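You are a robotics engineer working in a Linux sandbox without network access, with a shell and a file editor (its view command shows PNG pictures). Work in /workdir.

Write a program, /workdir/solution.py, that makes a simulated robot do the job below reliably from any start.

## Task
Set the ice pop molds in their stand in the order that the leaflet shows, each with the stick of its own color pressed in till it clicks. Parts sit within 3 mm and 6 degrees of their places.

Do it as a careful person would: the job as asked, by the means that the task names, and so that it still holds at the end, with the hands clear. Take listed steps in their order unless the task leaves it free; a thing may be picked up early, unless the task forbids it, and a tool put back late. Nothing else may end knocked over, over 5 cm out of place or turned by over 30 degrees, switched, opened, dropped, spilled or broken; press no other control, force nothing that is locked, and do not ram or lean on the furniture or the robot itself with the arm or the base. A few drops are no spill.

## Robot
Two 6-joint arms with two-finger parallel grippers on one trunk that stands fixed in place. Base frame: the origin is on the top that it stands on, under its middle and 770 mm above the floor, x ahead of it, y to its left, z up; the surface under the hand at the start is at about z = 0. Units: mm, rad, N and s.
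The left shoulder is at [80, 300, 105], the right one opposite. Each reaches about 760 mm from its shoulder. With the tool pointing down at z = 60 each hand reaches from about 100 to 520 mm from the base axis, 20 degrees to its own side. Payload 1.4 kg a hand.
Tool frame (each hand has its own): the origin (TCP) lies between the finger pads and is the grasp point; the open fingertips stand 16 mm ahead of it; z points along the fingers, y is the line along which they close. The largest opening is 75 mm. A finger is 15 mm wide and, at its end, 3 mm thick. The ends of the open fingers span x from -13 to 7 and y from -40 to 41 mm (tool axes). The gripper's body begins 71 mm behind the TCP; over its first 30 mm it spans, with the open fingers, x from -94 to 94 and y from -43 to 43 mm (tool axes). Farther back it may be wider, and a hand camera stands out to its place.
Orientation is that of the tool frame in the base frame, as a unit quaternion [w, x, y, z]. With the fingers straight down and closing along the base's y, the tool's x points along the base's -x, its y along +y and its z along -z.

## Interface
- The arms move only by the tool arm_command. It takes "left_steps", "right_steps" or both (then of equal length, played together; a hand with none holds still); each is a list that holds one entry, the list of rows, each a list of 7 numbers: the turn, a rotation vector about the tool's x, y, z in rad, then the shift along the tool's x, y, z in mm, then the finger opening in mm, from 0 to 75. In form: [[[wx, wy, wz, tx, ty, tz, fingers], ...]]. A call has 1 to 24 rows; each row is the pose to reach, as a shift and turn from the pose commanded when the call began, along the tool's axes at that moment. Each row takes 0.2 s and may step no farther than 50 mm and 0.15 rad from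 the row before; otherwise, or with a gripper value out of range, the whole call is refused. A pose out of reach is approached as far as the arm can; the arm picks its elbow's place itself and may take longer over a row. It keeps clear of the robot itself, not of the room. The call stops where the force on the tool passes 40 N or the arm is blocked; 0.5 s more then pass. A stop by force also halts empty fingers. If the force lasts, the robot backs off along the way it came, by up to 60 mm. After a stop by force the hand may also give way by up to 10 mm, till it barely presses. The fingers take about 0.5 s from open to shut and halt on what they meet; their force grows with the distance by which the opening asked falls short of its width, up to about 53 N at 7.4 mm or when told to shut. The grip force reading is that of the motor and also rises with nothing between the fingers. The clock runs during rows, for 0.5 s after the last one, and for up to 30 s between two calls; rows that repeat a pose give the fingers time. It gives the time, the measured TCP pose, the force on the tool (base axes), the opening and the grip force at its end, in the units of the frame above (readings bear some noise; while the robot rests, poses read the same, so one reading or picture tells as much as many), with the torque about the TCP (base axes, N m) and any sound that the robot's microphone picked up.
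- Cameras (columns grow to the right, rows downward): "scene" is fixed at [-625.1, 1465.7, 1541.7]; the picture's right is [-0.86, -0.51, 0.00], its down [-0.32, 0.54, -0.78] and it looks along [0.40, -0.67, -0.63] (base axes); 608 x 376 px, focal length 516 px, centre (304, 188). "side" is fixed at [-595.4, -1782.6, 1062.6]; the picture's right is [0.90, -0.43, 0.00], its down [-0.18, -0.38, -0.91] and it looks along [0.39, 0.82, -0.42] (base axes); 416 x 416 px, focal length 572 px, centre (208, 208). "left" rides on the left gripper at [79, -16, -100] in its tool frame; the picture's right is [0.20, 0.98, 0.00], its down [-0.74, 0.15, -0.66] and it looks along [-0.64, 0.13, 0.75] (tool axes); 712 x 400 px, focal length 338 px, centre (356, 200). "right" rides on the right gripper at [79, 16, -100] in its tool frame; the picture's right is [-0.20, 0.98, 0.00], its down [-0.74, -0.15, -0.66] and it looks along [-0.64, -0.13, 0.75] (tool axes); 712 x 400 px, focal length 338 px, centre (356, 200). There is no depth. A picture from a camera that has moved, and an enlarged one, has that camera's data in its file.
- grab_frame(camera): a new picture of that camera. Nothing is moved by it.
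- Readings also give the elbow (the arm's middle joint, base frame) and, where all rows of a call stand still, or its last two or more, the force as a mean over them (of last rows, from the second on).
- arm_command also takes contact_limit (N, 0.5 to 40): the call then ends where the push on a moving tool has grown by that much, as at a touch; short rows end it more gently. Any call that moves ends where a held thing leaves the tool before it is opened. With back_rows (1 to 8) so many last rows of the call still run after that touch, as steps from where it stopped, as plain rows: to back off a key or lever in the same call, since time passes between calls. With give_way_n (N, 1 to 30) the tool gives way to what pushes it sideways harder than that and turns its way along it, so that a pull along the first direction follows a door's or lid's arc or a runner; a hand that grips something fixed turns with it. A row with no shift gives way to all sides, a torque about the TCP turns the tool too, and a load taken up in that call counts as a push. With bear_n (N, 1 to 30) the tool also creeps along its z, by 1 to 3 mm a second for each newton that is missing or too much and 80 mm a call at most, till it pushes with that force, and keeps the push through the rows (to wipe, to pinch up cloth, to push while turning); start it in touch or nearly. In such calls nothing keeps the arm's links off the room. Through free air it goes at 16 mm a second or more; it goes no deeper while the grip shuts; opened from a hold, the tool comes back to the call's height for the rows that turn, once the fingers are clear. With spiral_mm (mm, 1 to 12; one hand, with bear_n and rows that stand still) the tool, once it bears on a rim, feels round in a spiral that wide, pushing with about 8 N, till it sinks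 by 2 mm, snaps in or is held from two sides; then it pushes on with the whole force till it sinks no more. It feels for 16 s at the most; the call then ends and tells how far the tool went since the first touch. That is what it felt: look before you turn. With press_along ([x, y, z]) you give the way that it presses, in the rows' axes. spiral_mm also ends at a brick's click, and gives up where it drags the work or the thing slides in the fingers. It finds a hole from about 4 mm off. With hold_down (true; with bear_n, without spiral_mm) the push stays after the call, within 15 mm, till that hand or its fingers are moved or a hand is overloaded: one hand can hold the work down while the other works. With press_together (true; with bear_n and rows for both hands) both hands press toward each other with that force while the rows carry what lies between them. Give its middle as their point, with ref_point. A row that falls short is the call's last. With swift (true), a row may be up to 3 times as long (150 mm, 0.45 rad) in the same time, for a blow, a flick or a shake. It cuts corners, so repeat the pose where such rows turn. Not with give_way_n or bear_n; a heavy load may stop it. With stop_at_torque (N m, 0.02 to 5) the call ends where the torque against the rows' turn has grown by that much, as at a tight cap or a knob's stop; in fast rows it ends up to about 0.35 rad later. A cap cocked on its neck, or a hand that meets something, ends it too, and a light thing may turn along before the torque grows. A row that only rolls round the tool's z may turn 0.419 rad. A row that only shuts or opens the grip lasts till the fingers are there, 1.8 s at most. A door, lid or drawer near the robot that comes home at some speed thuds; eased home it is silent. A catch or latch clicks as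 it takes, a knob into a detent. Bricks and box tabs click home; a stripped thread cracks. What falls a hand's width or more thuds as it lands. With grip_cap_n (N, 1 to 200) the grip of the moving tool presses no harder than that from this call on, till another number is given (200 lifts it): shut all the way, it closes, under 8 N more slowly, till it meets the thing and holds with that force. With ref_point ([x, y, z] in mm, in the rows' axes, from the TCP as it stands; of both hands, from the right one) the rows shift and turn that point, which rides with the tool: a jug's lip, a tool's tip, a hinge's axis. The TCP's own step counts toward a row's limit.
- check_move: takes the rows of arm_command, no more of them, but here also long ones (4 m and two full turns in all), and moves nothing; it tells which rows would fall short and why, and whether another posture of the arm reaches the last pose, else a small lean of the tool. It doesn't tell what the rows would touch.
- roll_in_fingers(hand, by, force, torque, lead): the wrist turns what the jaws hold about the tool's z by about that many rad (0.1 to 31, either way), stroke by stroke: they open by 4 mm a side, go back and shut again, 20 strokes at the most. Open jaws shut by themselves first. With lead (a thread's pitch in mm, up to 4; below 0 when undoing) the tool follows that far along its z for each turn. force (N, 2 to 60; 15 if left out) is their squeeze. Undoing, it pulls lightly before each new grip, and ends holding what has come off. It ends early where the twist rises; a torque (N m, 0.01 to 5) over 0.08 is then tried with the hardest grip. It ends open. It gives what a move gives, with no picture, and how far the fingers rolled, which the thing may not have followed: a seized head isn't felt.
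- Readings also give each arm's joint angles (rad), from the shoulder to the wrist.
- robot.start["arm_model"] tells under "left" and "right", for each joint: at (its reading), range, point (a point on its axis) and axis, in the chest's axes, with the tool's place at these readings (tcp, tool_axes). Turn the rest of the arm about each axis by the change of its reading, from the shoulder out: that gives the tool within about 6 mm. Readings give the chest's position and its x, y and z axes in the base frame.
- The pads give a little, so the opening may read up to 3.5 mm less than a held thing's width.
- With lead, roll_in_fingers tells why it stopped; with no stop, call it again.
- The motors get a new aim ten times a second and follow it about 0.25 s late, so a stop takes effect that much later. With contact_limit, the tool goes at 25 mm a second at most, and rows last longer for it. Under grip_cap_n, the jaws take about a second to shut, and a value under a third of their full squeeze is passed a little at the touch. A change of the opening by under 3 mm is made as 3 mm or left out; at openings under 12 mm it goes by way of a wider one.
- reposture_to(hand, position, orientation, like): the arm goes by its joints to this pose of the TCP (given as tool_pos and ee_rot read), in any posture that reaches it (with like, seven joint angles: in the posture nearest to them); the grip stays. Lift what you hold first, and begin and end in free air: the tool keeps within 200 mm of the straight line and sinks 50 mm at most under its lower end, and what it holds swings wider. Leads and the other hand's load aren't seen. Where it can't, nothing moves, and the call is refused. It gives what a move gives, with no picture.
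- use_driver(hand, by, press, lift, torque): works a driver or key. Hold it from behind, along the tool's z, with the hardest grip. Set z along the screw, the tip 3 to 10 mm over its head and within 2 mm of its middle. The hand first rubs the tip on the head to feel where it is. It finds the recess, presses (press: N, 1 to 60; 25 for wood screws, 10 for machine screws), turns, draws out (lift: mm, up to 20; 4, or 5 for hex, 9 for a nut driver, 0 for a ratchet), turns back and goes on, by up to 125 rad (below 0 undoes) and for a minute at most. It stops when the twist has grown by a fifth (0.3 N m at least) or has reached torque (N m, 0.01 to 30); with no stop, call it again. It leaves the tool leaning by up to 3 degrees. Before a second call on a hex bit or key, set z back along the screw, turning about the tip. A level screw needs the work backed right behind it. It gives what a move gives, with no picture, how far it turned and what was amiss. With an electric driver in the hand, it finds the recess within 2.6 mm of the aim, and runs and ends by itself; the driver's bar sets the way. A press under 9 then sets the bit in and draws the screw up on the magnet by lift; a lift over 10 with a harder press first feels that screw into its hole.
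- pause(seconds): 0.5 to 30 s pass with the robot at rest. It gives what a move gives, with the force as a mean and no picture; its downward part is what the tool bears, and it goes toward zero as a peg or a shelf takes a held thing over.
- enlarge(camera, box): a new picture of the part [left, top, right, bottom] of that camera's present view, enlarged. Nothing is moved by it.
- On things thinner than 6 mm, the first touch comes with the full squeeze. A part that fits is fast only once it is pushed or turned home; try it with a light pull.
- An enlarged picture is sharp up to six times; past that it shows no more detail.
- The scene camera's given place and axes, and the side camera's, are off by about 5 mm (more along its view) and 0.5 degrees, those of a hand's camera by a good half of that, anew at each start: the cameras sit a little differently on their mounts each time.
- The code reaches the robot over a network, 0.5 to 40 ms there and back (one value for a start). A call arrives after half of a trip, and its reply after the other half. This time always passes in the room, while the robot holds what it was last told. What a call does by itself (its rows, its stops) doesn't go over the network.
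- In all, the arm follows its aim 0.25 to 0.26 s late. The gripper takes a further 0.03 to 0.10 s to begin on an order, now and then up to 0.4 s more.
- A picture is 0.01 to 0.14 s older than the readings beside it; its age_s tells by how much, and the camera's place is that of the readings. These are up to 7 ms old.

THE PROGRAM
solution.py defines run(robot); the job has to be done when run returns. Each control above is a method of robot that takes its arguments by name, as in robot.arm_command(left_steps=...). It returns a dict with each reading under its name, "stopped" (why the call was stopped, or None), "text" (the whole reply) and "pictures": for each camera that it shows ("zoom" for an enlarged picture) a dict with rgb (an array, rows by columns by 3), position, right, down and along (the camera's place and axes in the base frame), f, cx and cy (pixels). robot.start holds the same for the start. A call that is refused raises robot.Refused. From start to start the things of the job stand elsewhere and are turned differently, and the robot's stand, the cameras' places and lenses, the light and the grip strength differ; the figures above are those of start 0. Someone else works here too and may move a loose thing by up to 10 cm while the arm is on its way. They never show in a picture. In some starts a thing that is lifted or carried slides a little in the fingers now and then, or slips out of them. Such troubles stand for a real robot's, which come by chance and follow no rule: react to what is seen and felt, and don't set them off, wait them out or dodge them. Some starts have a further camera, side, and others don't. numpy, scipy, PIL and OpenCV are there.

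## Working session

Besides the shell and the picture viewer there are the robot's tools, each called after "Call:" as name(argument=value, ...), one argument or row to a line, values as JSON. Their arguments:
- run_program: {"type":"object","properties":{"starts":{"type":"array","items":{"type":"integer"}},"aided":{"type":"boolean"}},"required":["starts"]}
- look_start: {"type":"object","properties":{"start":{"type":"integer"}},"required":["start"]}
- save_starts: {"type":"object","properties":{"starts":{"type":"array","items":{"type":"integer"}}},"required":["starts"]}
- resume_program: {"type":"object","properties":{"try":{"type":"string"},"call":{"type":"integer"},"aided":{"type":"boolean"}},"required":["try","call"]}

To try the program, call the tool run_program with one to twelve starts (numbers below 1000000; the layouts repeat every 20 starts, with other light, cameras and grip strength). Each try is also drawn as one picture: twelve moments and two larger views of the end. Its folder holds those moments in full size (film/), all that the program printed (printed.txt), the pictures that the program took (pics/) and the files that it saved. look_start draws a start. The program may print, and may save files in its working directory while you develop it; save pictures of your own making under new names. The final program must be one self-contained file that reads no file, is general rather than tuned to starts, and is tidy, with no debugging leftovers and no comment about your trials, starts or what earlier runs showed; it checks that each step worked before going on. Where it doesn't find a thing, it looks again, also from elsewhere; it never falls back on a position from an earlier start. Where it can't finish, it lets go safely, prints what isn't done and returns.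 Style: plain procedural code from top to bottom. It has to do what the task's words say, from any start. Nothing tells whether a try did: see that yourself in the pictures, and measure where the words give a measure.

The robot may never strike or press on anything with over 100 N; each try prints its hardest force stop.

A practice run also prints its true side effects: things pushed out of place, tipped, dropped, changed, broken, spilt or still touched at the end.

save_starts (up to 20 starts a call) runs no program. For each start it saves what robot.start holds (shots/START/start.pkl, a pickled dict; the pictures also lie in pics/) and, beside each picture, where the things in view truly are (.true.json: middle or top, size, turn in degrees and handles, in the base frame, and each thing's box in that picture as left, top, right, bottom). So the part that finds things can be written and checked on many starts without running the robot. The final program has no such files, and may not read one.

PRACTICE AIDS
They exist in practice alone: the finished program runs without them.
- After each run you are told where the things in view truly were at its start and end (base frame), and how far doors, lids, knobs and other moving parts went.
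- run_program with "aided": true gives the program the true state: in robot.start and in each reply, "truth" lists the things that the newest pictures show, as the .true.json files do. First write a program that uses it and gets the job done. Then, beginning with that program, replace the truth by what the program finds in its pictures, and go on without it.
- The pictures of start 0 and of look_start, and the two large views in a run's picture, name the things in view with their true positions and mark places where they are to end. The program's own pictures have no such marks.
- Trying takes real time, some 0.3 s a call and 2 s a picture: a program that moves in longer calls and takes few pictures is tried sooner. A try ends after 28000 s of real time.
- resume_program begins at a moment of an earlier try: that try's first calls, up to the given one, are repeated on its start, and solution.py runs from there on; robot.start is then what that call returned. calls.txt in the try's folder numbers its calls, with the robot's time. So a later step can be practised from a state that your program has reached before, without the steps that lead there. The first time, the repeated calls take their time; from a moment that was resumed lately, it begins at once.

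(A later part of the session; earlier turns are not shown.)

```bash
cd /workdir && cat src/3_see.py
```

```text
# ---------------------------------------------------------------- outlines in pictures

def balanced(rgb):
    """The picture with its colour cast taken out, judged by its greyish parts."""
    image = rgb.astype(np.float32)
    pixels = image[::4, ::4].reshape(-1, 3)
    pixels = pixels[(pixels.max(1) > 30) & (pixels.max(1) < 245)]
    gains = np.ones(3, np.float32)
    for limit in (0.25, 0.15, 0.1):
        scaled = pixels * gains
        grey = pixels[np.ptp(scaled, axis=1) < limit * scaled.max(1)]
        if len(grey) > 200:
            gains = np.median(grey.mean(1, keepdims=True) / grey, axis=0)
    return np.minimum(image * gains, 255)


def new_view(picture, camera, mount, opening):
    """A picture prepared for measuring: colour maps, and a mask of the hand's own fingers."""
    image = balanced(picture["rgb"])
    smooth = cv2.GaussianBlur(image, (0, 0), 0.6)
    hue, saturation, value = cv2.split(cv2.cvtColor(smooth / 255, cv2.COLOR_RGB2HSV))
    lit = np.clip(saturation * value / 0.04 - 1, 0, 1)
    maps = {}
    for colour, (middle, width, least) in COLOURS.items():
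        in_band = np.clip((width + 2 - np.abs((hue - middle + 180) % 360 - 180)) / 4, 0, 1)
        maps[colour] = in_band * np.clip((saturation - least) / 0.12 + 0.5, 0, 1) * lit
    view = SimpleNamespace(
        image=image, maps=maps, hue=hue, saturation=saturation, value=value,
        grey=np.log(smooth.min(2) + 20), camera=camera, focal=picture["f"],
        centre=np.array([picture["cx"], picture["cy"]]) - 0.5,
        hidden=np.zeros(hue.shape, np.uint8))
    view.coloured = cv2.dilate((sum(maps.values()) > 0.5).astype(np.uint8), np.ones((5, 5)))
    paint(view.hidden, [hull_of(view, mount, piece) for piece in finger_solids(opening)], 2)
    view.hidden[330:] = 1
    return view


def depths(camera, points):
    return (points - camera[:3, 3]) @ camera[:3, 2]


def project(view, camera, points):
    local = (points - camera[:3, 3]) @ camera[:3, :3]
    return local[..., :2] / np.maximum(local[..., 2:], 5) * view.focal + view.centre


def ray(view, pixel):
    return view.camera[:3, :3] @ np.r_[(np.array(pixel) - view.centre) / view.focal, 1]


def hull_of(view, camera, points):
    return cv2.convexHull(project(view, camera, points).astype(np.float32))[:, 0]


def paint(mask, hulls, rim=0):
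    for hull in hulls:
        corners = np.round(np.clip(hull, -3000, 3000) * 8).astype(np.int32)
        cv2.fillConvexPoly(mask, corners, 1, shift=3)
        if rim:
            cv2.polylines(mask, [corners], True, 1, 2 * rim + 1, shift=3)
    return mask


def sample(image, pixels):
    pixels = pixels.astype(np.float32)
    return cv2.remap(image, pixels[..., 0], pixels[..., 1], cv2.INTER_LINEAR,
                     borderMode=cv2.BORDER_REPLICATE)


def in_sight(mask, pixels):
    """Which pixels lie in the picture and off the mask."""
    limits = np.array(mask.shape[::-1]) - 5
    inside = ((pixels > 4) & (pixels < limits)).all(1)
    columns, rows = np.round(pixels[inside]).astype(int).T
    inside[inside] = mask[rows, columns] == 0
    return inside


def beyond_hull(hull, pixels):
    """How far pixels lie outside a convex outline (below zero inside)."""
    sides = np.roll(hull, -1, axis=0) - hull
    normals = sides[:, ::-1] * [1, -1] / (np.linalg.norm(sides, axis=1)[:, None] + 1e-9)
    return (pixels @ normals.T - (hull * normals).sum(1)).max(1)


def outline(view, camera, corners, step=4.0):
    """Points along a convex solid's outline, with their pixels and outward normals."""
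    flat = project(view, camera, corners)
    first = cv2.convexHull(flat.astype(np.float32), returnPoints=False).ravel()
    second = np.roll(first, -1)
    sides = flat[second] - flat[first]
    lengths = np.linalg.norm(sides, axis=1) + 1e-9
    ends = np.cumsum(lengths)
    along = np.arange(step / 2, min(ends[-1], 5000), step)
    side = np.searchsorted(ends, along)
    share = 1 - (ends[side] - along) / lengths[side]
    near, far = (np.maximum(depths(camera, corners[end[side]]), 5) for end in (first, second))
    weight = (share * near / (share * near + (1 - share) * far))[:, None]
    points = corners[first[side]] * (1 - weight) + corners[second[side]] * weight
    normals = sides[side][:, ::-1] * [1, -1] / lengths[side, None]
    return points, flat[first[side]] + sides[side] * share[:, None], normals


def silhouette(view, camera, solids, others=()):
    """The outline of several solids together, less what runs inside the other hulls."""
    hulls = [hull_of(view, camera, piece) for piece in solids]
    pieces = []
    for k, piece in enumerate(solids):
        points, pixels, normals = outline(view, camera, piece)
        keep = np.ones(len(points), bool)
        for hull in hulls[:k] + hulls[k + 1:] + list(others):
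            keep &= beyond_hull(hull, pixels) > 1.5
        pieces.append((points[keep], pixels[keep], normals[keep]))
    return [np.concatenate(column) for column in zip(*pieces)]


def profiles(image, pixels, normals, span):
    steps = np.arange(-span, span + 0.5)
    return sample(image, pixels[:, None] + steps[:, None] * normals[:, None])


def peak(values, index):
    """Where each row peaks near its index, to a fraction of a step."""
    rows = np.arange(len(values))
    before, at, after = (values[rows, index + k] for k in (-1, 0, 1))
    bend = np.minimum(before - 2 * at + after, -1e-6)
    return index + np.clip(0.5 * (before - after) / bend, -0.7, 0.7)


def colour_edges(view, colour, pixels, normals, span):
    """How far along each normal the colour ends, and whether it clearly does."""
    member = profiles(view.maps[colour], pixels, normals, span + 4)
    three = (member[:, :-2] + member[:, 1:-1] + member[:, 2:]) / 3
    drop = three[:, 1:-5] - three[:, 5:-1]
    best = np.argmax(drop * (1 - 0.3 * np.linspace(-1, 1, 2 * span + 1) ** 2), axis=1)
    shades = profiles(view.image, pixels, normals, span + 3)
    contrast = np.linalg.norm(shades[:, 2:] - shades[:, :-2], axis=2)
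    rows = np.arange(len(pixels))
    sharpest = best + 1 + np.argmax(contrast[rows[:, None], best[:, None] + [1, 2, 3]], axis=1)
    return peak(contrast, sharpest) - span - 2, drop[rows, best] > 0.35


def shade_edges(grey, pixels, normals, span):
    """How far along each normal the picture turns darker, and whether it clearly does."""
    shades = profiles(grey, pixels, normals, span + 2)
    drop = shades[:, :-2] - shades[:, 2:]
    score = np.minimum(drop, 0.3 + 0.2 * drop)[:, 1:-1]
    best = 1 + np.argmax(score * (1 - 0.5 * np.linspace(-1, 1, 2 * span + 1) ** 2), axis=1)
    return peak(drop, best) - span - 1, drop[np.arange(len(pixels)), best] > 0.08


def edge_slopes(view, camera, points, normals, origin):
    """How far outline points move along their normals as their body is nudged about origin."""
    local = (points - camera[:3, 3]) @ camera[:3, :3]
    slopes = np.c_[normals, -(normals * local[:, :2]).sum(1) / local[:, 2]]
    slopes = slopes * (view.focal / local[:, 2:]) @ camera[:3, :3].T
    return np.c_[slopes, np.cross(points - origin, slopes)]


def edge_weights(offsets, clear, span):
    """Robust weights; a wide search is trusted less."""
    return clear / (1 + (offsets / max(0.8, span / 3)) ** 2) / max(1.5, span / 3) ** 2


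def agreement(view, camera, points, offsets, clear):
    """The share of outline points that have their edge within a millimetre, and their count."""
    slack = np.maximum(1.6, view.focal / depths(camera, points))
    return float(np.sum(clear & (np.abs(offsets) < slack))) / max(len(points), 1), len(points)


def fit_body(view, camera, start, spread, edges_at, spans):
    """Fit one body's pose to its edges; spread is the covariance of the start's error."""
    change, share, count = np.zeros(6), 0.0, 0
    for span in spans:
        frame = nudged(start, change)
        points, normals, offsets, clear = edges_at(frame, span)
        share, count = agreement(view, camera, points, offsets, clear)
        if count < 8:
            break
        slopes = edge_slopes(view, camera, points, normals, frame[:3, 3])
        weighted = slopes.T * edge_weights(offsets, clear, span)
        change = np.linalg.solve(np.eye(6) + spread @ weighted @ slopes,
                                 spread @ weighted @ (offsets + slopes @ change))
    return nudged(start, change), share, count


NO_EDGES = np.zeros((0, 3)), np.zeros((0, 2)), np.zeros(0), np.zeros(0, bool)


def calibrate_mount(arm, picture, opening):
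    """Find where the camera truly sits from the outline of the open fingers."""
    view = new_view(picture, arm.mount, arm.mount, opening)
    dark = np.log(cv2.GaussianBlur(view.image.max(2), (0, 0), 0.6) + 60)

    def edges_at(frame, span):
        solids = [carried(frame, piece) for piece in finger_solids(opening)]
        points, pixels, normals = (column for column in silhouette(view, arm.mount, solids))
        keep = pixels[:, 1] < 265
        offsets, clear = shade_edges(-dark, pixels[keep], normals[keep], span)
        return points[keep], normals[keep], offsets, clear

    spread = np.diag(np.r_[[3.0] * 3, [0.15 * DEG] * 3] ** 2)
    spans = (24, 20, 16, 12, 9, 6, 4, 3, 3)
    fingers, share, _ = fit_body(view, arm.mount, np.eye(4), spread, edges_at, spans)
    if share > 0.6:
        arm.mount = inverse(fingers) @ arm.mount
    return share > 0.6


def stand_outline(view, camera, frame):
    """Edge points of the plate and its holes; the normals point off the plate's face."""
    rims = [outline(view, camera, carried(frame, STAND_BOX[:20]), 5.0)]
    if depths(camera, carried(frame, STAND_BOX[:20])).min() < 10:
        corners = carried(frame, STAND_BOX[:20])
        sides = np.roll(corners, -1, axis=0) - corners
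        long = np.flatnonzero(np.linalg.norm(sides, axis=1) > 50)
        points = np.vstack([corners[k] + np.linspace(0, 1, 60)[:, None] * sides[k] for k in long])
        ahead = np.repeat(sides[long], 60, axis=0) * 0.001
        keep = depths(camera, points) > 30
        pixels = project(view, camera, points[keep])
        along = project(view, camera, (points + ahead)[keep]) - pixels
        normals = along[:, ::-1] * [-1, 1] / np.linalg.norm(along, axis=1)[:, None]
        rims = [(points[keep], pixels, normals)]
    for hole in HOLES:
        lips = [carried(frame, hole + ring(*sizes))
                for sizes in ((24.2, 43.6, 7.8, -0.9), (26, 45.4, 8.7, 0))]
        if depths(camera, lips[0]).min() > 30:
            for lip, other in (lips, lips[::-1]):
                points, pixels, normals = outline(view, camera, lip)
                keep = beyond_hull(hull_of(view, camera, other), pixels) < 0
                rims.append((points[keep], pixels[keep], -normals[keep]))
    return [np.concatenate(column) for column in zip(*rims)]


def stand_edges(view, camera, frame, span, hidden):
    points, pixels, normals = stand_outline(view, camera, frame)
    keep = in_sight(hidden | view.coloured, pixels) & (depths(camera, points) < 420)
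    if not keep.any():
        return NO_EDGES
    return points[keep], normals[keep], *shade_edges(view.grey, pixels[keep], normals[keep], span)


def behind_stand(job, camera, points):
    """Which points the stand hides, or blurs with their mirror image in its plate."""
    if "stand" not in job.things:
        return np.zeros(len(points), bool)
    to_stand = inverse(job.things["stand"].pose)
    starts = carried(to_stand, points)
    ways = carried(to_stand, camera[:3, 3]) - starts + 1e-9
    low, high = (STAND_BOX.min(0) - starts) / ways, (STAND_BOX.max(0) + 2 * UP - starts) / ways
    enter, leave = np.minimum(low, high).max(1), np.maximum(low, high).min(1)
    return (enter < leave) & (leave > 0) & (enter < 1)


def shown_solids(name, frame, in_hand=False):
    """A part's solids, without the blade of a stick that stands in something."""
    solids = SHAPES[name[1]]
    if name[1] == "stick" and not in_hand and lean_of(frame) < 30:
        solids = solids[:2]
    return [carried(frame, piece) for piece in solids]


def part_edges(job, view, camera, name, frame, span, hidden, others=(), in_hand=False):
    solids = shown_solids(name, frame, in_hand)
    if depths(camera, np.vstack(solids)).min() < 20:
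        return NO_EDGES
    points, pixels, normals = silhouette(view, camera, solids, others)
    keep = in_sight(hidden, pixels) & ~behind_stand(job, camera, points)
    if name[1] == "stick":
        keep &= depths(frame, points) < -2.5  # The handle's top glares.
    if not keep.any():
        return NO_EDGES
    points, pixels, normals = points[keep], pixels[keep], normals[keep]
    offsets, clear = colour_edges(view, name[0], pixels, normals, span)
    clear &= in_sight(hidden, pixels + normals * offsets[:, None])
    return points, normals, offsets, clear


def part_hulls(view, camera, name, frame, in_hand=False):
    return [hull_of(view, camera, piece) for piece in shown_solids(name, frame, in_hand)
            if depths(camera, piece).min() > 10]
```

```bash
cd /workdir && cat src/4_map.py src/5_move.py
```

```text
# ---------------------------------------------------------------- the map of things

NAMES = ["stand"] + [(colour, kind) for kind in SHAPES for colour in COLOURS]
STATES = 48 + 6 * len(NAMES)
WIDE = (26, 22, 17, 12, 8, 5, 3, 3)


def new_job(robot):
    arms = {hand: new_arm(robot.start, hand, 24 * k) for k, hand in enumerate(HANDS)}
    covariance = np.diag(np.r_[ARM_SPREAD, ARM_SPREAD, np.zeros(STATES - 48)] ** 2)
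    return SimpleNamespace(robot=robot, reply=robot.start, arms=arms, things={},
                           covariance=covariance, readings=[], done=[])


def spread_of(across, up, lean, spin):
    return np.diag(np.array([across, across, up, lean * DEG, lean * DEG, spin * DEG]) ** 2)


def index_of(name):
    return 48 + 6 * NAMES.index(name) + np.arange(6)


def remember(job, name, frame, spread):
    """Put a thing on the map, forgetting what was known of it."""
    index = index_of(name)
    job.covariance[index] = job.covariance[:, index] = 0
    job.covariance[np.ix_(index, index)] = spread
    job.things[name] = SimpleNamespace(pose=frame)


def remember_on(job, name, frame, base, spread):
    """Put a thing on the map that rests on another and shares its errors."""
    remember(job, name, frame, spread)
    link = np.eye(STATES)
    link[np.ix_(index_of(name), index_of(base))] = np.eye(6)
    lever = frame[:3, 3] - job.things[base].pose[:3, 3]
    link[np.ix_(index_of(name)[:3], index_of(base)[3:])] = np.cross(np.eye(3), lever).T
    job.covariance = link @ job.covariance @ link.T


def doubt(job, name, spread):
    job.covariance[np.ix_(index_of(name), index_of(name))] += spread


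def measure_things(job, view, camera, frames, span):
    """The edges of all mapped things in the view, nearer ones hiding those behind."""
    distance = {name: np.linalg.norm(frame[:3, 3] - camera[:3, 3])
                for name, frame in frames.items() if name != "stand"}
    hulls = {name: part_hulls(view, camera, name, frames[name]) for name in distance}
    hidden, edges = view.hidden.copy(), {}
    for name in sorted(distance, key=distance.get):
        twin = hulls.get((name[0], "stick" if name[1] == "mold" else "mold"), ())
        if distance[name] < 400 and hulls[name]:
            edges[name] = part_edges(job, view, camera, name, frames[name], span, hidden, twin)
        paint(hidden, hulls[name], 2)
    if "stand" in frames:
        edges["stand"] = stand_edges(view, camera, frames["stand"], span, view.hidden)
    return {name: found for name, found in edges.items() if len(found[0]) >= 8}


def fit_map(job, arm, view, spans, ignored):
    """Fit the camera and all mapped things to a view together; the map stays as it is."""
    prior = np.zeros((STATES + 6, STATES + 6))
    prior[:STATES, :STATES], prior[STATES:, STATES:] = job.covariance, np.diag(PLAY ** 2)
    to_camera = np.zeros((6, STATES + 6))
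    to_camera[:, arm.index], to_camera[:, STATES:] = camera_slopes(arm, view.angles), np.eye(6)
    change = np.zeros(STATES + 6)
    for span in (*spans, None):
        errors = arm.errors + change[arm.index]
        camera = true_tool(arm, view.angles, errors) @ true_mount(arm, errors)
        camera = nudged(camera, change[STATES:])
        frames = {name: nudged(thing.pose, change[index_of(name)])
                  for name, thing in job.things.items()}
        edges = measure_things(job, view, camera, frames, span or 3)
        if span is None:
            break
        gain, pull = np.zeros_like(prior), np.zeros(STATES + 6)
        for name, (points, normals, offsets, clear) in edges.items():
            if name not in ignored:
                slopes = -edge_slopes(view, camera, points, normals, camera[:3, 3]) @ to_camera
                slopes[:, index_of(name)] = edge_slopes(
                    view, camera, points, normals, frames[name][:3, 3])
                weighted = slopes.T * edge_weights(offsets, clear, span)
                gain += weighted @ slopes
                pull += weighted @ offsets
        posterior = np.linalg.solve(np.eye(STATES + 6) + prior @ gain, prior)
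        change = posterior @ (pull + gain @ change)
    seen = {name: agreement(view, camera, points, offsets, clear)
            for name, (points, _, offsets, clear) in edges.items()}
    return SimpleNamespace(errors=errors, camera=camera, frames=frames, seen=seen, change=change,
                           covariance=(posterior + posterior.T)[:STATES, :STATES] / 2)


def fits(name, share):
    return share > (0.4 if name == "stand" else 0.55)


def track(job, arm, view, spans=(10, 7, 5, 3, 3)):
    """Update the map from a view. Things that don't match their outline don't count."""
    fit = fit_map(job, arm, view, spans, ())
    misfits = [name for name, (share, _) in fit.seen.items() if not fits(name, share)]
    if misfits:
        fit = fit_map(job, arm, view, spans, misfits)
    job.covariance = fit.covariance
    for other in job.arms.values():
        other.errors = other.errors + fit.change[other.index]
    for name, frame in fit.frames.items():
        job.things[name].pose = frame
    view.camera, view.seen = fit.camera, fit.seen


def confirmed(view, name, least=25):
    share, count = view.seen.get(name, (0, 0))
    return count >= least and fits(name, share)


def take_view(job, arm):
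    picture = job.robot.grab_frame(camera=arm.hand)["pictures"][arm.hand]
    angles = joint_readings(job, arm, picture_pose(picture) @ inverse(arm.stated_mount))
    mount = true_mount(arm, arm.errors)
    camera = true_tool(arm, angles, arm.errors) @ mount
    view = new_view(picture, camera, mount, job.reply[arm.hand + "_gripper_width"])
    view.angles, view.seen, view.mount = angles, {}, mount
    if arm.held is not None:
        view.fingers = view.hidden.copy()
        paint(view.hidden, part_hulls(view, mount, arm.held.name, arm.held.pose, True), 4)
    return view


# ---------------------------------------------------------------- finding things

def resting_poses(kind):
    """The ways a part can stand, at the origin."""
    return [pose(turn([0, 0, spin * DEG]), (0, 0, STANDING_Z[kind])) for spin in range(-90, 90, 30)]


def blob_match(view, name, blob, visible, frame):
    """Slide a part's outline over a colour blob; gives the overlap and the pose for it."""
    middle = np.vstack(shown_solids(name, frame)).mean(0)
    hulls = part_hulls(view, view.camera, name, frame)
    if len(hulls) < 2:
        return 0.0, frame
    scale, slack = 3, 10
    corner = np.floor(np.vstack(hulls).min(0) / scale).astype(int)
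    size = np.ceil(np.vstack(hulls).max(0) / scale).astype(int) - corner + 1
    if size.max() > 200:
        return 0.0, frame
    stencil = paint(np.zeros(size[::-1], np.uint8), [hull / scale - corner for hull in hulls])
    window = np.float32([[1, 0, slack - corner[0]], [0, 1, slack - corner[1]]])
    covered, shown = (
        cv2.matchTemplate(cv2.warpAffine(image, window, tuple(size + 2 * slack)),
                          stencil.astype(np.float32), cv2.TM_CCORR) for image in (blob, visible))
    overlap = covered / (shown + blob.sum() - covered + 0.1 * (stencil.sum() - shown))
    row, column = np.unravel_index(np.argmax(overlap), overlap.shape)
    pixel = project(view, view.camera, middle) + scale * (np.array([column, row]) - slack)
    return overlap[row, column], placed_on_ray(view, frame, middle, pixel)


def placed_on_ray(view, frame, middle, pixel):
    """The frame moved level so that its point middle shows at this pixel."""
    way = ray(view, pixel)
    distance = np.clip((middle[2] - view.camera[2, 3]) / min(way[2], -1e-3), 40, 700)
    return shift(*(view.camera[:3, 3] + distance * way - middle)[:2], 0) @ frame


def shrunk(image):
    return cv2.blur(image.astype(np.float32), (3, 3))[::3, ::3]


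def find_part(job, view, name, poses, least=0.6):
    """The best place for a part among the unexplained blobs of its colour, or None."""
    colour = name[0]
    free = (view.maps[colour] > 0.5) & (view.hidden == 0)
    twin = (colour, "stick" if name[1] == "mold" else "mold")
    covered = view.hidden.copy()
    if twin in job.things:
        paint(covered, part_hulls(view, view.camera, twin, job.things[twin].pose), 3)
    free &= covered == 0
    other_colours = sum(view.maps[other] for other in COLOURS if other != colour) > 0.5
    visible = shrunk((covered == 0) * (1 - 0.7 * other_colours))
    joined = cv2.morphologyEx(free.astype(np.uint8), cv2.MORPH_CLOSE, np.ones((7, 7)))
    count, labels, stats, middles = cv2.connectedComponentsWithStats(joined)
    best = least, None
    for label in sorted(range(1, count), key=lambda k: -stats[k, cv2.CC_STAT_AREA])[:3]:
        if stats[label, cv2.CC_STAT_AREA] < 400:
            break
        blob = shrunk(labels == label)
        for frame in poses:
            middle = np.vstack(shown_solids(name, frame)).mean(0)
            overlap, frame = blob_match(
                view, name, blob, visible, placed_on_ray(view, frame, middle, middles[label]))
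            if overlap > 0.3:
                overlap, frame = blob_match(view, name, blob, visible, frame)
            if overlap > best[0] and np.linalg.norm(frame[:3, 3] - view.camera[:3, 3]) < 380:
                best = overlap, frame
    return best[1]


def find_standing_parts(job, arm, view):
    """Add the parts that stand in the view and are not yet on the map."""
    added = []
    for name in NAMES[1:]:
        if name not in job.things:
            frame = find_part(job, view, name, resting_poses(name[1]))
            if frame is not None:
                remember(job, name, frame, spread_of(20, 0.3, 0.1 if name[1] == "mold" else 1, 15))
                added.append(name)
    if added:
        trial = fit_map(job, arm, view, (14, 12, 10, 8, 6, 4, 3), ())
        for name in added:
            share, count = trial.seen.get(name, (0, 0))
            if share < 0.65 or count < 25:
                del job.things[name]
    track(job, arm, view, (14, 12, 10, 8, 6, 4, 3, 3))


def find_stand(views):
    """Search the views, laid flat at the plate's height, for the pattern of its edges."""
    cell, origin = 2.0, np.array([60.0, -400.0])
    grid = np.stack(np.meshgrid(np.arange(270), np.arange(400), indexing="ij"), axis=2)
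    floor = np.dstack([origin + cell * grid, np.full(grid.shape[:2], PLATE_Z)])
    slopes = np.zeros((*grid.shape[:2], 2), np.float32)
    for view in views:
        pixels = project(view, view.camera, floor)
        usable = in_sight(view.hidden | view.coloured, pixels.reshape(-1, 2)).reshape(grid.shape[:2])
        usable &= (depths(view.camera, floor) > 30) & (depths(view.camera, floor) < 400)
        flat = cv2.GaussianBlur(sample(view.grey, pixels), (0, 0), 1.0)
        change = np.dstack(np.gradient(flat))
        usable = cv2.erode(usable.astype(np.uint8), np.ones((3, 3)))
        slopes += change / (np.linalg.norm(change, axis=2) + 0.05)[..., None] * usable[..., None]
    slopes = cv2.GaussianBlur(slopes, (0, 0), 1.0)
    best = -np.inf, None
    for spin in np.arange(-90, 90, 2) * DEG:
        rotation, stencil = turn([0, 0, spin]), np.zeros((165, 165), np.uint8)
        paint(stencil, [(STAND_BOX[:20] @ rotation.T)[:, 1::-1] / cell + 82])
        holes = [((hole + ring(24, 44, 8, 0)) @ rotation.T)[:, 1::-1] / cell + 82 for hole in HOLES]
        stencil = stencil - paint(np.zeros_like(stencil), holes)
        pattern = np.dstack(np.gradient(stencil.astype(np.float32)))
        scores = cv2.matchTemplate(slopes, pattern, cv2.TM_CCORR)
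        corner = np.array(np.unravel_index(np.argmax(scores), scores.shape))
        if scores.max() > best[0]:
            best = scores.max(), pose(rotation, (*(origin + cell * (corner + 82)), PLATE_Z))
    return best[1]


# ---------------------------------------------------------------- moving

def skin(corners, spacing=7.0):
    """Points on the edges and across the faces of a convex solid."""
    pairs = corners[ConvexHull(corners, qhull_options="QJ").simplices]
    points = [np.linspace(a, b, 2 + int(np.linalg.norm(b - a) / spacing))
              for triangle in pairs for a, b in zip(triangle, np.roll(triangle, 1, axis=0))]
    points = np.vstack([corners, *points])
    return points[np.unique(np.round(points / (spacing / 2)), axis=0, return_index=True)[1]]


def block(low, high):
    return np.array(np.meshgrid(*zip(low, high)), float).reshape(3, -1).T


FINGER_SKIN = np.vstack([skin(piece) for piece in finger_solids(0)[:2]])
BODY_SKIN = np.vstack([skin(block((-94, -43, -101), (60, 43, -71)), 20),
                       skin(block((62, -34, -125), (98, 34, -86)), 14)])
PART_SKINS = {kind: np.vstack([skin(piece) for piece in solids]) for kind, solids in SHAPES.items()}


def hand_points(opening):
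    finger = FINGER_SKIN + [0, opening / 2, 0]
    return np.vstack([finger, finger * [1, -1, 1], BODY_SKIN])


def load_points(arm):
    """Points of the hand and of what it holds, in the tool frame."""
    points = hand_points(arm.opening if arm.held is None else arm.held.width)
    if arm.held is None:
        return points
    return np.vstack([points, carried(arm.held.pose, PART_SKINS[arm.held.name[1]])])


def clearance(job, points, ignored=()):
    """The least distance of the points from the mat and from the mapped things."""
    least = points[:, 2].min() - MAT_Z
    points = points[points[:, 2] < 200]
    for name, thing in job.things.items():
        if name in ignored or not len(points):
            continue
        local = carried(inverse(thing.pose), points)
        for piece in [STAND_BOX] if name == "stand" else SHAPES[name[1]]:
            outside = np.maximum(np.maximum(piece.min(0) - local, local - piece.max(0)), 0)
            least = min(least, np.sqrt((outside ** 2).sum(1).min()))
    return least


def tip_of(arm):
    """The leading point of the hand or of what it holds, in the tool frame."""
    if arm.held is None:
        return np.array([0.0, 0.0, 15.0])
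    return carried(arm.held.pose, (0, 0, -LENGTH[arm.held.name[1]]))


def between(start, end, pivot, step=30.0):
    """Poses after start up to end, along which the tool's point pivot runs straight."""
    way, twist = carried(end, pivot) - carried(start, pivot), gap(start, end)[3:]
    length = np.linalg.norm(way) + np.linalg.norm(twist) * np.linalg.norm(pivot)
    count = int(max(length / step, np.linalg.norm(twist) / 0.11)) + 1
    return [shift(*(share * way)) @ turned_about(start, carried(start, pivot), share * twist)
            for share in np.arange(1, count + 1) / count]


def send(job, arm, rows, **options):
    job.reply = job.robot.arm_command(**{arm.hand + "_steps": [rows]}, **options)


def run_rows(job, arm, frames, **options):
    """Run true tool poses as rows, counted from the pose as it is read; False if stopped."""
    for first in range(0, len(frames), 24):
        start, rows = inverse(read_pose(job.reply, arm.hand)), []
        for frame in frames[first:first + 24]:
            angles = solve_joints(arm, frame, arm.errors)
            if angles is None:
                raise Trouble("a pose is out of reach")
            step = start @ chain(arm, angles)[0]
            rows.append([*turn_vector(step[:3, :3]), *step[:3, 3], arm.opening])
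        send(job, arm, np.array(rows).tolist(), **options)
        if job.reply["stopped"]:
            return False
    return True


def move(job, arm, *goals, step=30.0, **options):
    frames, last = [], tool_now(job, arm)
    for goal in goals:
        frames += between(last, goal, tip_of(arm), step)
        last = goal
    return run_rows(job, arm, frames, **options)


def settle(job, arm, goal, within=0.8):
    """Make up for the joints' friction till the tip is at its goal."""
    for _ in range(5):
        now = tool_now(job, arm)
        miss = np.linalg.norm(carried(goal, tip_of(arm)) - carried(now, tip_of(arm)))
        if miss < within and np.linalg.norm(gap(now, goal)[3:]) < DEG:
            break
        move(job, arm, goal)


def set_fingers(job, arm, opening, **options):
    arm.opening = opening
    send(job, arm, [[0, 0, 0, 0, 0, 0, opening]], **options)


def raised(arm, frame, height):
    """The pose with its tip at this height or above, leaned outward if reach asks for it."""
    frame = shift(0, 0, max(0, height - carried(frame, tip_of(arm))[2])) @ frame
    return lean_to_reach(arm, frame, carried(frame, tip_of(arm)))


def travel(job, arm, goal):
    """Go up, across and down to the goal, high enough to clear all mapped things."""
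    start, points = tool_now(job, arm), load_points(arm)
    lowest = min(carried(frame, tip_of(arm))[2] for frame in (start, goal))
    for height in np.arange(lowest, max(lowest, 200) + 1, 10):
        corners = [raised(arm, frame, height) for frame in (start, goal)]
        if corners[0] is None or corners[1] is None:
            break
        path = [corners[0]] + between(*corners, tip_of(arm), 12)
        if all(clearance(job, carried(frame, points)) > 12 for frame in path):
            needed = [corner for corner, end in zip(corners, (start, goal))
                      if np.abs(corner - end).max() > 0.01]
            if not move(job, arm, *needed, goal):
                raise Trouble("the hand was stopped on its way")
            return
    raise Trouble("there is no free way")
```

```bash
cd /workdir && cat src/6_survey.py src/7_handle.py devhead.py devtail.py
```

```text
# ---------------------------------------------------------------- the leaflet

def leaflet_blobs(job, view):
    """Colour blobs that are no mapped part: colour, direction (right, up) and angular size."""
    covered = view.hidden.copy()
    for name, thing in job.things.items():
        if name != "stand":
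            paint(covered, part_hulls(view, view.camera, name, thing.pose), 2)
    blobs = []
    for colour in COLOURS:
        mask = ((view.maps[colour] > 0.5) & (covered == 0)).astype(np.uint8)
        for contour in cv2.findContours(mask, cv2.RETR_EXTERNAL, cv2.CHAIN_APPROX_NONE)[0]:
            if 30 < cv2.contourArea(contour) < 4000:
                ways = np.c_[(contour[:, 0] - view.centre) / view.focal, np.ones(len(contour))]
                ways = ways @ view.camera[:3, :3].T
                if ways[:, 0].min() > 0.2:
                    flat = np.c_[-ways[:, 1], ways[:, 2]] / ways[:, :1]
                    moments = cv2.moments(cv2.convexHull(1000 * flat.astype(np.float32)))
                    middle = np.array([moments["m10"], moments["m01"]]) / moments["m00"]
                    blobs.append((colour, middle, np.sqrt(moments["m00"])))
    return blobs


def read_leaflet(job, view):
    """The colours of the leaflet's plan from above, hole by hole, or None."""
    blobs = leaflet_blobs(job, view)
    if len(blobs) < 8:
        return None
    colours, middles, sizes = (np.array(column) for column in zip(*blobs))
    cells = np.array([(column, row) for row in range(2) for column in range(4)], float)
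    best = 0.1, None
    for middle, size in zip(middles, sizes):
        steps = middles - middle
        near = steps[np.abs(np.linalg.norm(steps, axis=1) / size - 1.8) < 0.9]
        for right in near[near[:, 0] > np.abs(near[:, 1])]:
            for down in near[-near[:, 1] > np.abs(near[:, 0])]:
                expected = middle + (cells - [1, 0]) @ [right, down]
                chosen = np.linalg.norm(expected[:, None] - middles, axis=2).argmin(1)
                if len(set(colours[chosen])) < 8:
                    continue
                plane = cv2.findHomography(cells, middles[chosen])[0]
                if plane is not None:
                    fitted = cv2.perspectiveTransform(cells[None], plane)[0]
                    miss = np.abs(fitted - middles[chosen]).max() / size
                    miss += 0.2 * np.abs(np.diff(np.log(sizes[chosen]).reshape(2, 4))).max()
                    if miss < best[0]:
                        best = miss, [str(colour) for colour in colours[chosen]]
    return best[1]


# ---------------------------------------------------------------- looking round

# Tool poses to look from, for the left hand: x, y, z, heading and tilt.
LOOKOUTS = [
    (300, 300, 195, 0, 15), (215, 300, 190, 0, 12), (290, 330, 185, -55, 22),
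    (270, 140, 200, -60, 20), (270, 60, 195, -15, 20), (300, 300, 195, 0, 20),
]


def look(job, arm, spans=(12, 9, 6, 4, 3, 3)):
    view = take_view(job, arm)
    track(job, arm, view, spans)
    return view


def add_stand(job, arm, views):
    remember(job, "stand", find_stand(views), spread_of(10, 0.5, 0.1, 3))
    share, count = fit_map(job, arm, views[-1], WIDE, ()).seen.get("stand", (0, 0))
    if share < 0.65 or count < 150:
        del job.things["stand"]


def survey(job, arm):
    """Map what this hand's camera finds on its side and in the middle."""
    views = []
    for x, y, z, heading, tilt in LOOKOUTS:
        goal = pointing((x, arm.side * y, z), arm.side * heading, tilt)
        move(job, arm, raised(arm, goal, 0))
        view = take_view(job, arm)
        views.append(view)
        if "stand" not in job.things and y < 200:
            add_stand(job, arm, views)
        track(job, arm, view, WIDE)
        find_standing_parts(job, arm, view)
        order = read_leaflet(job, view)
        if order:
            job.readings.append(tuple(order))
# ---------------------------------------------------------------- taking and placing parts

# Where on the part's axis it is held, and where that point lies between the pads.
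GRIPS = {"mold": (-5.0, (-1.5, 0, 7)), "stick": (-14.0, (-2, 0, 4))}
WIDTH = {"mold": 49.0, "stick": 22.0}
SQUEEZE = {"mold": 18, "stick": 200}
STIFFNESS = np.array([80.0, 80, 80, 10, 10, 10])  # N m per rad
AHEAD = np.array([1.0, 0, 0])


def grip_pose(kind, tilt):
    """The tool's pose in the frame of the part that it holds."""
    height, pad = GRIPS[kind]
    rotation = pointing((0, 0, 0), 0, tilt)[:3, :3]
    return pose(rotation, height * UP - rotation @ pad)


def facing(frame, way):
    """The same part's frame, half turned if that brings its x nearer to this way."""
    return frame if frame[:3, 0] @ way >= 0 else frame @ np.diag([-1.0, -1.0, 1.0, 1.0])


def seat_of(job, name):
    """Where a part belongs."""
    seat = job.things["stand"].pose @ shift(*HOLES[job.order.index(name[0])]) @ shift(0, 0, COLLAR)
    if name[1] == "stick":
        seat = facing(job.things[name[0], "mold"].pose, seat[:3, 0]) @ shift(0, 0, TRAY)
    return facing(seat, AHEAD)


def choose_tilt(job, arm, name):
    """The least tilt that leaves the joints room at the part's seat."""
    room = 0.25 if name[1] == "stick" else 0.1
    for tilt in np.arange(20, 46, 2.5):
        angles = reach(arm, shift(0, 0, 8) @ seat_of(job, name) @ grip_pose(name[1], tilt))
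        if angles is not None and angles[2] > 0.7 and angles[3] < arm.limits[3, 1] - room:
            return tilt
    raise Trouble("its seat is out of reach")


def fit_held(job, arm, view, spread):
    held = arm.held
    alone = SimpleNamespace(things={})

    def edges_at(frame, span):
        return part_edges(alone, view, view.mount, held.name, frame, span, view.fingers, (), True)

    return fit_body(view, view.mount, held.pose, spread, edges_at, (16, 12, 9, 6, 4, 3, 3))


def look_at_load(job, arm):
    """See how the part sits in the fingers, and update the map from the same picture."""
    view = take_view(job, arm)
    spread = np.diag(np.array([3, 0.7, 3, DEG, 5 * DEG, DEG]) ** 2)
    frame, share, count = fit_held(job, arm, view, spread)
    DBG(job, arm, 'held', view=view, share=share, count=count, change=gap(arm.held.pose, frame) * [1, 1, 1, 57, 57, 57])
    if share < 0.5:
        raise Trouble("it can't be made out in the fingers")
    arm.held.pose = frame
    track(job, arm, view)


def pick(job, arm, name, tilt):
    kind = name[1]

    def goal():
        return facing(job.things[name].pose, AHEAD) @ grip_pose(kind, tilt)

    arm.opening = WIDTH[kind] + 20
    travel(job, arm, shift(-10, 0, 45) @ goal())
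    view = look(job, arm)
    DBG(job, arm, 'above', view=view, seen=view.seen.get(name))
    if not confirmed(view, name):
        raise Trouble("it is not where it was")
    move(job, arm, shift(0, 0, 25) @ goal(), goal(), step=15)
    view = look(job, arm)
    DBG(job, arm, 'around', view=view, seen=view.seen.get(name))
    if not confirmed(view, name):
        raise Trouble("it is not where it was")
    settle(job, arm, goal(), 1.2)
    set_fingers(job, arm, 0, grip_cap_n=SQUEEZE[kind])
    if abs(job.reply[arm.hand + "_gripper_width"] - WIDTH[kind]) > 4:
        raise Trouble("the fingers missed it")
    frame = facing(job.things.pop(name).pose, AHEAD)
    arm.held = SimpleNamespace(name=name, width=WIDTH[kind], pose=inverse(tool_now(job, arm)) @ frame)
    if not move(job, arm, shift(0, 0, 42) @ tool_now(job, arm), step=14):
        raise Trouble("the lift was stopped")


def over_seat(job, arm, height):
    """The tool pose that holds the part this far above its seat, leaned about the mouth."""
    name = arm.held.name
    seat = seat_of(job, name)
    mouth = carried(seat, (0, 0, -COLLAR if name[1] == "mold" else -TRAY))
    goal = lean_to_reach(arm, seat @ shift(0, 0, height) @ inverse(arm.held.pose), mouth, 24)
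    if goal is None:
        raise Trouble("its seat is out of reach")
    return goal


def lower_into_seat(job, arm, last):
    """Carry the part over its seat and lower it till it is last above it."""
    depth = LENGTH[arm.held.name[1]] - (COLLAR if arm.held.name[1] == "mold" else TRAY)
    travel(job, arm, over_seat(job, arm, depth + 24))
    look_at_load(job, arm)
    move(job, arm, over_seat(job, arm, depth + 6), step=10)
    settle(job, arm, over_seat(job, arm, depth + 6), 1.2)
    for heights in ([depth - 12], np.linspace(depth - 24, last, 5)):
        goals = [over_seat(job, arm, height) for height in heights]
        went = move(job, arm, *goals, step=12)
        miss = carried(tool_now(job, arm), tip_of(arm)) - carried(goals[-1], tip_of(arm))
        DBG(job, arm, 'lower', miss=miss)
        if not went or miss[2] > 7:
            raise Trouble("it does not go in")


def let_go(job, arm, extra):
    """Open by extra and draw the hand straight up."""
    set_fingers(job, arm, arm.held.width + extra)
    arm.held = None
    move(job, arm, raised(arm, shift(0, 0, 42) @ tool_now(job, arm), 0), step=14)


def set_mold(job, arm):
    name = arm.held.name
    lower_into_seat(job, arm, 8)
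    let_go(job, arm, 9)
    remember_on(job, name, seat_of(job, name), "stand", spread_of(0.4, 0.1, 0.2, 0.7))
    view = look(job, arm)
    DBG(job, arm, 'seated', view=view, seen=view.seen.get(name))
    if not confirmed(view, name, 15):
        raise Trouble("it does not sit in its hole")


def press(job, arm, goal, force):
    """Push straight down at the goal: aim each soft joint beyond it by what it will give."""
    angles = solve_joints(arm, goal, arm.errors)
    tool, axes, points = chain(arm, angles)
    spot = carried(tool @ arm.held.pose, (0, 0, -TRAY))
    give = np.cross(axes, spot - points) @ -UP * force / 1000 / STIFFNESS
    start = inverse(read_pose(job.reply, arm.hand))
    def rows(start, shares):
        steps = [start @ chain(arm, angles + share * give)[0] for share in shares]
        return np.array([[*turn_vector(step[:3, :3]), *step[:3, 3], arm.opening] for step in steps]).tolist()
    send(job, arm, rows(start, (0, 0.15, 0.3, 0.45, 0.6, 0.8, 1, 1)))
    heard = job.reply.get("heard", "")
    DBG(job, arm, 'press %d' % force, miss=gap(goal, tool_now(job, arm)) * [1, 1, 1, 57, 57, 57], F=job.reply[arm.hand + '_force'], M=job.reply[arm.hand + '_moment'], heard=heard, dq=(joint_readings(job, arm) - angles) / DEG, give=give / DEG)
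    if not job.reply["stopped"]:
        send(job, arm, rows(inverse(chain(arm, angles + give)[0]), (0.75, 0.5, 0.25, 0)))
    return "snap" in str(heard) + str(job.reply.get("heard", ""))


def click_stick(job, arm):
    name = arm.held.name
    lower_into_seat(job, arm, 5)
    settle(job, arm, over_seat(job, arm, 4), 1.0)
    clicked = any(press(job, arm, over_seat(job, arm, 0), force) for force in (8, 14, 20, 27, 34))
    let_go(job, arm, 20)
    remember_on(job, name, seat_of(job, name), (name[0], "mold"), spread_of(1, 0.5, 1, 2))
    view = look(job, arm)
    DBG(job, arm, 'clicked', view=view, seen=view.seen.get(name), clicked=clicked, off=gap(seat_of(job, name), job.things[name].pose) * [1, 1, 1, 57, 57, 57])
    if not clicked:
        raise Trouble("it did not click")


def park(job, arm):
    travel(job, arm, raised(arm, pointing((290, arm.side * 320, 195), 0, 20), 0))


def work(job):
    robot = job.robot
    for hand, arm in job.arms.items():
        calibrate_mount(arm, robot.start["pictures"][hand], robot.start[hand + "_gripper_width"])
        move(job, arm, pointing((380, 300 * arm.side, 195), 0, 25))
    for arm in job.arms.values():
        survey(job, arm)
    job.order = list(max(set(job.readings), key=job.readings.count))
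    DBG(job, arm, 'survey', missing=[n for n in NAMES if n not in job.things], readings=len(job.readings), kinds=len(set(job.readings)))
    for kind, hand in (("mold", "left"), ("stick", "right")):
        arm = job.arms[hand]
        for row in (job.order[:4], job.order[4:]):
            for colour in row[::-arm.side]:
                name = colour, kind
                for attempt in range(3):
                    if name not in job.things or (kind == 'stick' and (colour, 'mold') not in job.done):
                        DBG(job, arm, '!! skip %s %s' % name); break
                    try:
                        tilt = choose_tilt(job, arm, name)
                        DBG(job, arm, '== %s %s' % name, tilt=tilt)
                        pick(job, arm, name, tilt)
                        (set_mold if kind == "mold" else click_stick)(job, arm)
                        job.done.append(name)
                        break
                    except Trouble as trouble:
                        DBG(job, arm, '!! %s %s %s' % (*name, trouble), stop=str(job.reply['stopped'])[:70], at=tool_now(job, arm)[:3, 3])
                        if 'sit in' in str(trouble) or 'click' in str(trouble):
                            job.done.append(name); break
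                        arm.held = None
                        set_fingers(job, arm, 75)
                        move(job, arm, raised(arm, tool_now(job, arm), 180))
                        job.things.pop(name, None)
                        for x, y, z, heading, tilt in LOOKOUTS:
                            travel(job, arm, raised(arm, pointing((x, arm.side * y, z), arm.side * heading, tilt), 0))
                            view = look(job, arm)
                            find_standing_parts(job, arm, view)
                            DBG(job, arm, 'search', view=view, truth=tru(job.robot.log[-1][2], name), found=name in job.things and job.things[name].pose[:3, 3])
                            if name in job.things: break
        park(job, arm)


# ================================================================ DEV
import pickle as _pickle, traceback as _tb, sys as _sys
np.set_printoptions(precision=1, suppress=True, linewidth=200)
class Rec:
    def __init__(s, robot):
        s._r = robot; s.start = robot.start; s.Refused = robot.Refused; s.log = []
    def __getattr__(s, name):
        f = getattr(s._r, name)
        def call(**kw):
            try:
                r = f(**kw)
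            except s.Refused as e:
                s.log.append((name, kw, ('refused', str(e)))); raise
            c = dict(r)
            if 'pictures' in c:
                c['pictures'] = {k: {a: b for a, b in p.items() if a != 'rgb'} for k, p in c['pictures'].items()}
            s.log.append((name, kw, c))
            return r
        return call
    def save(s):
        _pickle.dump((s.start, s.log), open('log.pkl', 'wb'))
def yaw(T): return (np.degrees(np.arctan2(T[1,0],T[0,0]))+90)%180-90
def fmt(T): return '%s r%s' % (T[:3,3], turn_vector(T[:3,:3])/DEG)
def tru(reply, name):
    t = reply.get('truth') or []
    if isinstance(t, dict): t = t.get('things', [])
    for x in t:
        if x['name'] == '%s ice pop %s' % name: return (x['centre'], x['yaw'], x['tilt'], x['foot_top_z'])
_OUT = []
def DBG(job, arm, tag, view=None, **kw):
    def f(v):
        if isinstance(v, (float, np.floating)): return '%.2f' % v
        if isinstance(v, tuple) and len(v) == 2 and isinstance(v[0], float): return '%.2f/%d' % v
        return str(v)
    line = '%d t%.0f %s %s' % (len(job.robot.log), job.reply['time'], tag, ' '.join('%s=%s' % (k, f(v)) for k, v in kw.items()))
    _OUT.append(line)
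    if _HOOK: _HOOK(job, arm, tag, view, line)
_HOOK = None
def run(robot):
    robot = Rec(robot)
    try:
        work(new_job(robot))
    except Exception:
        _OUT.append(_tb.format_exc()[-700:]); print(_OUT[-1][-200:])
    robot.save(); open('dbg.txt', 'w').write('\n'.join(_OUT) + '\n')
```

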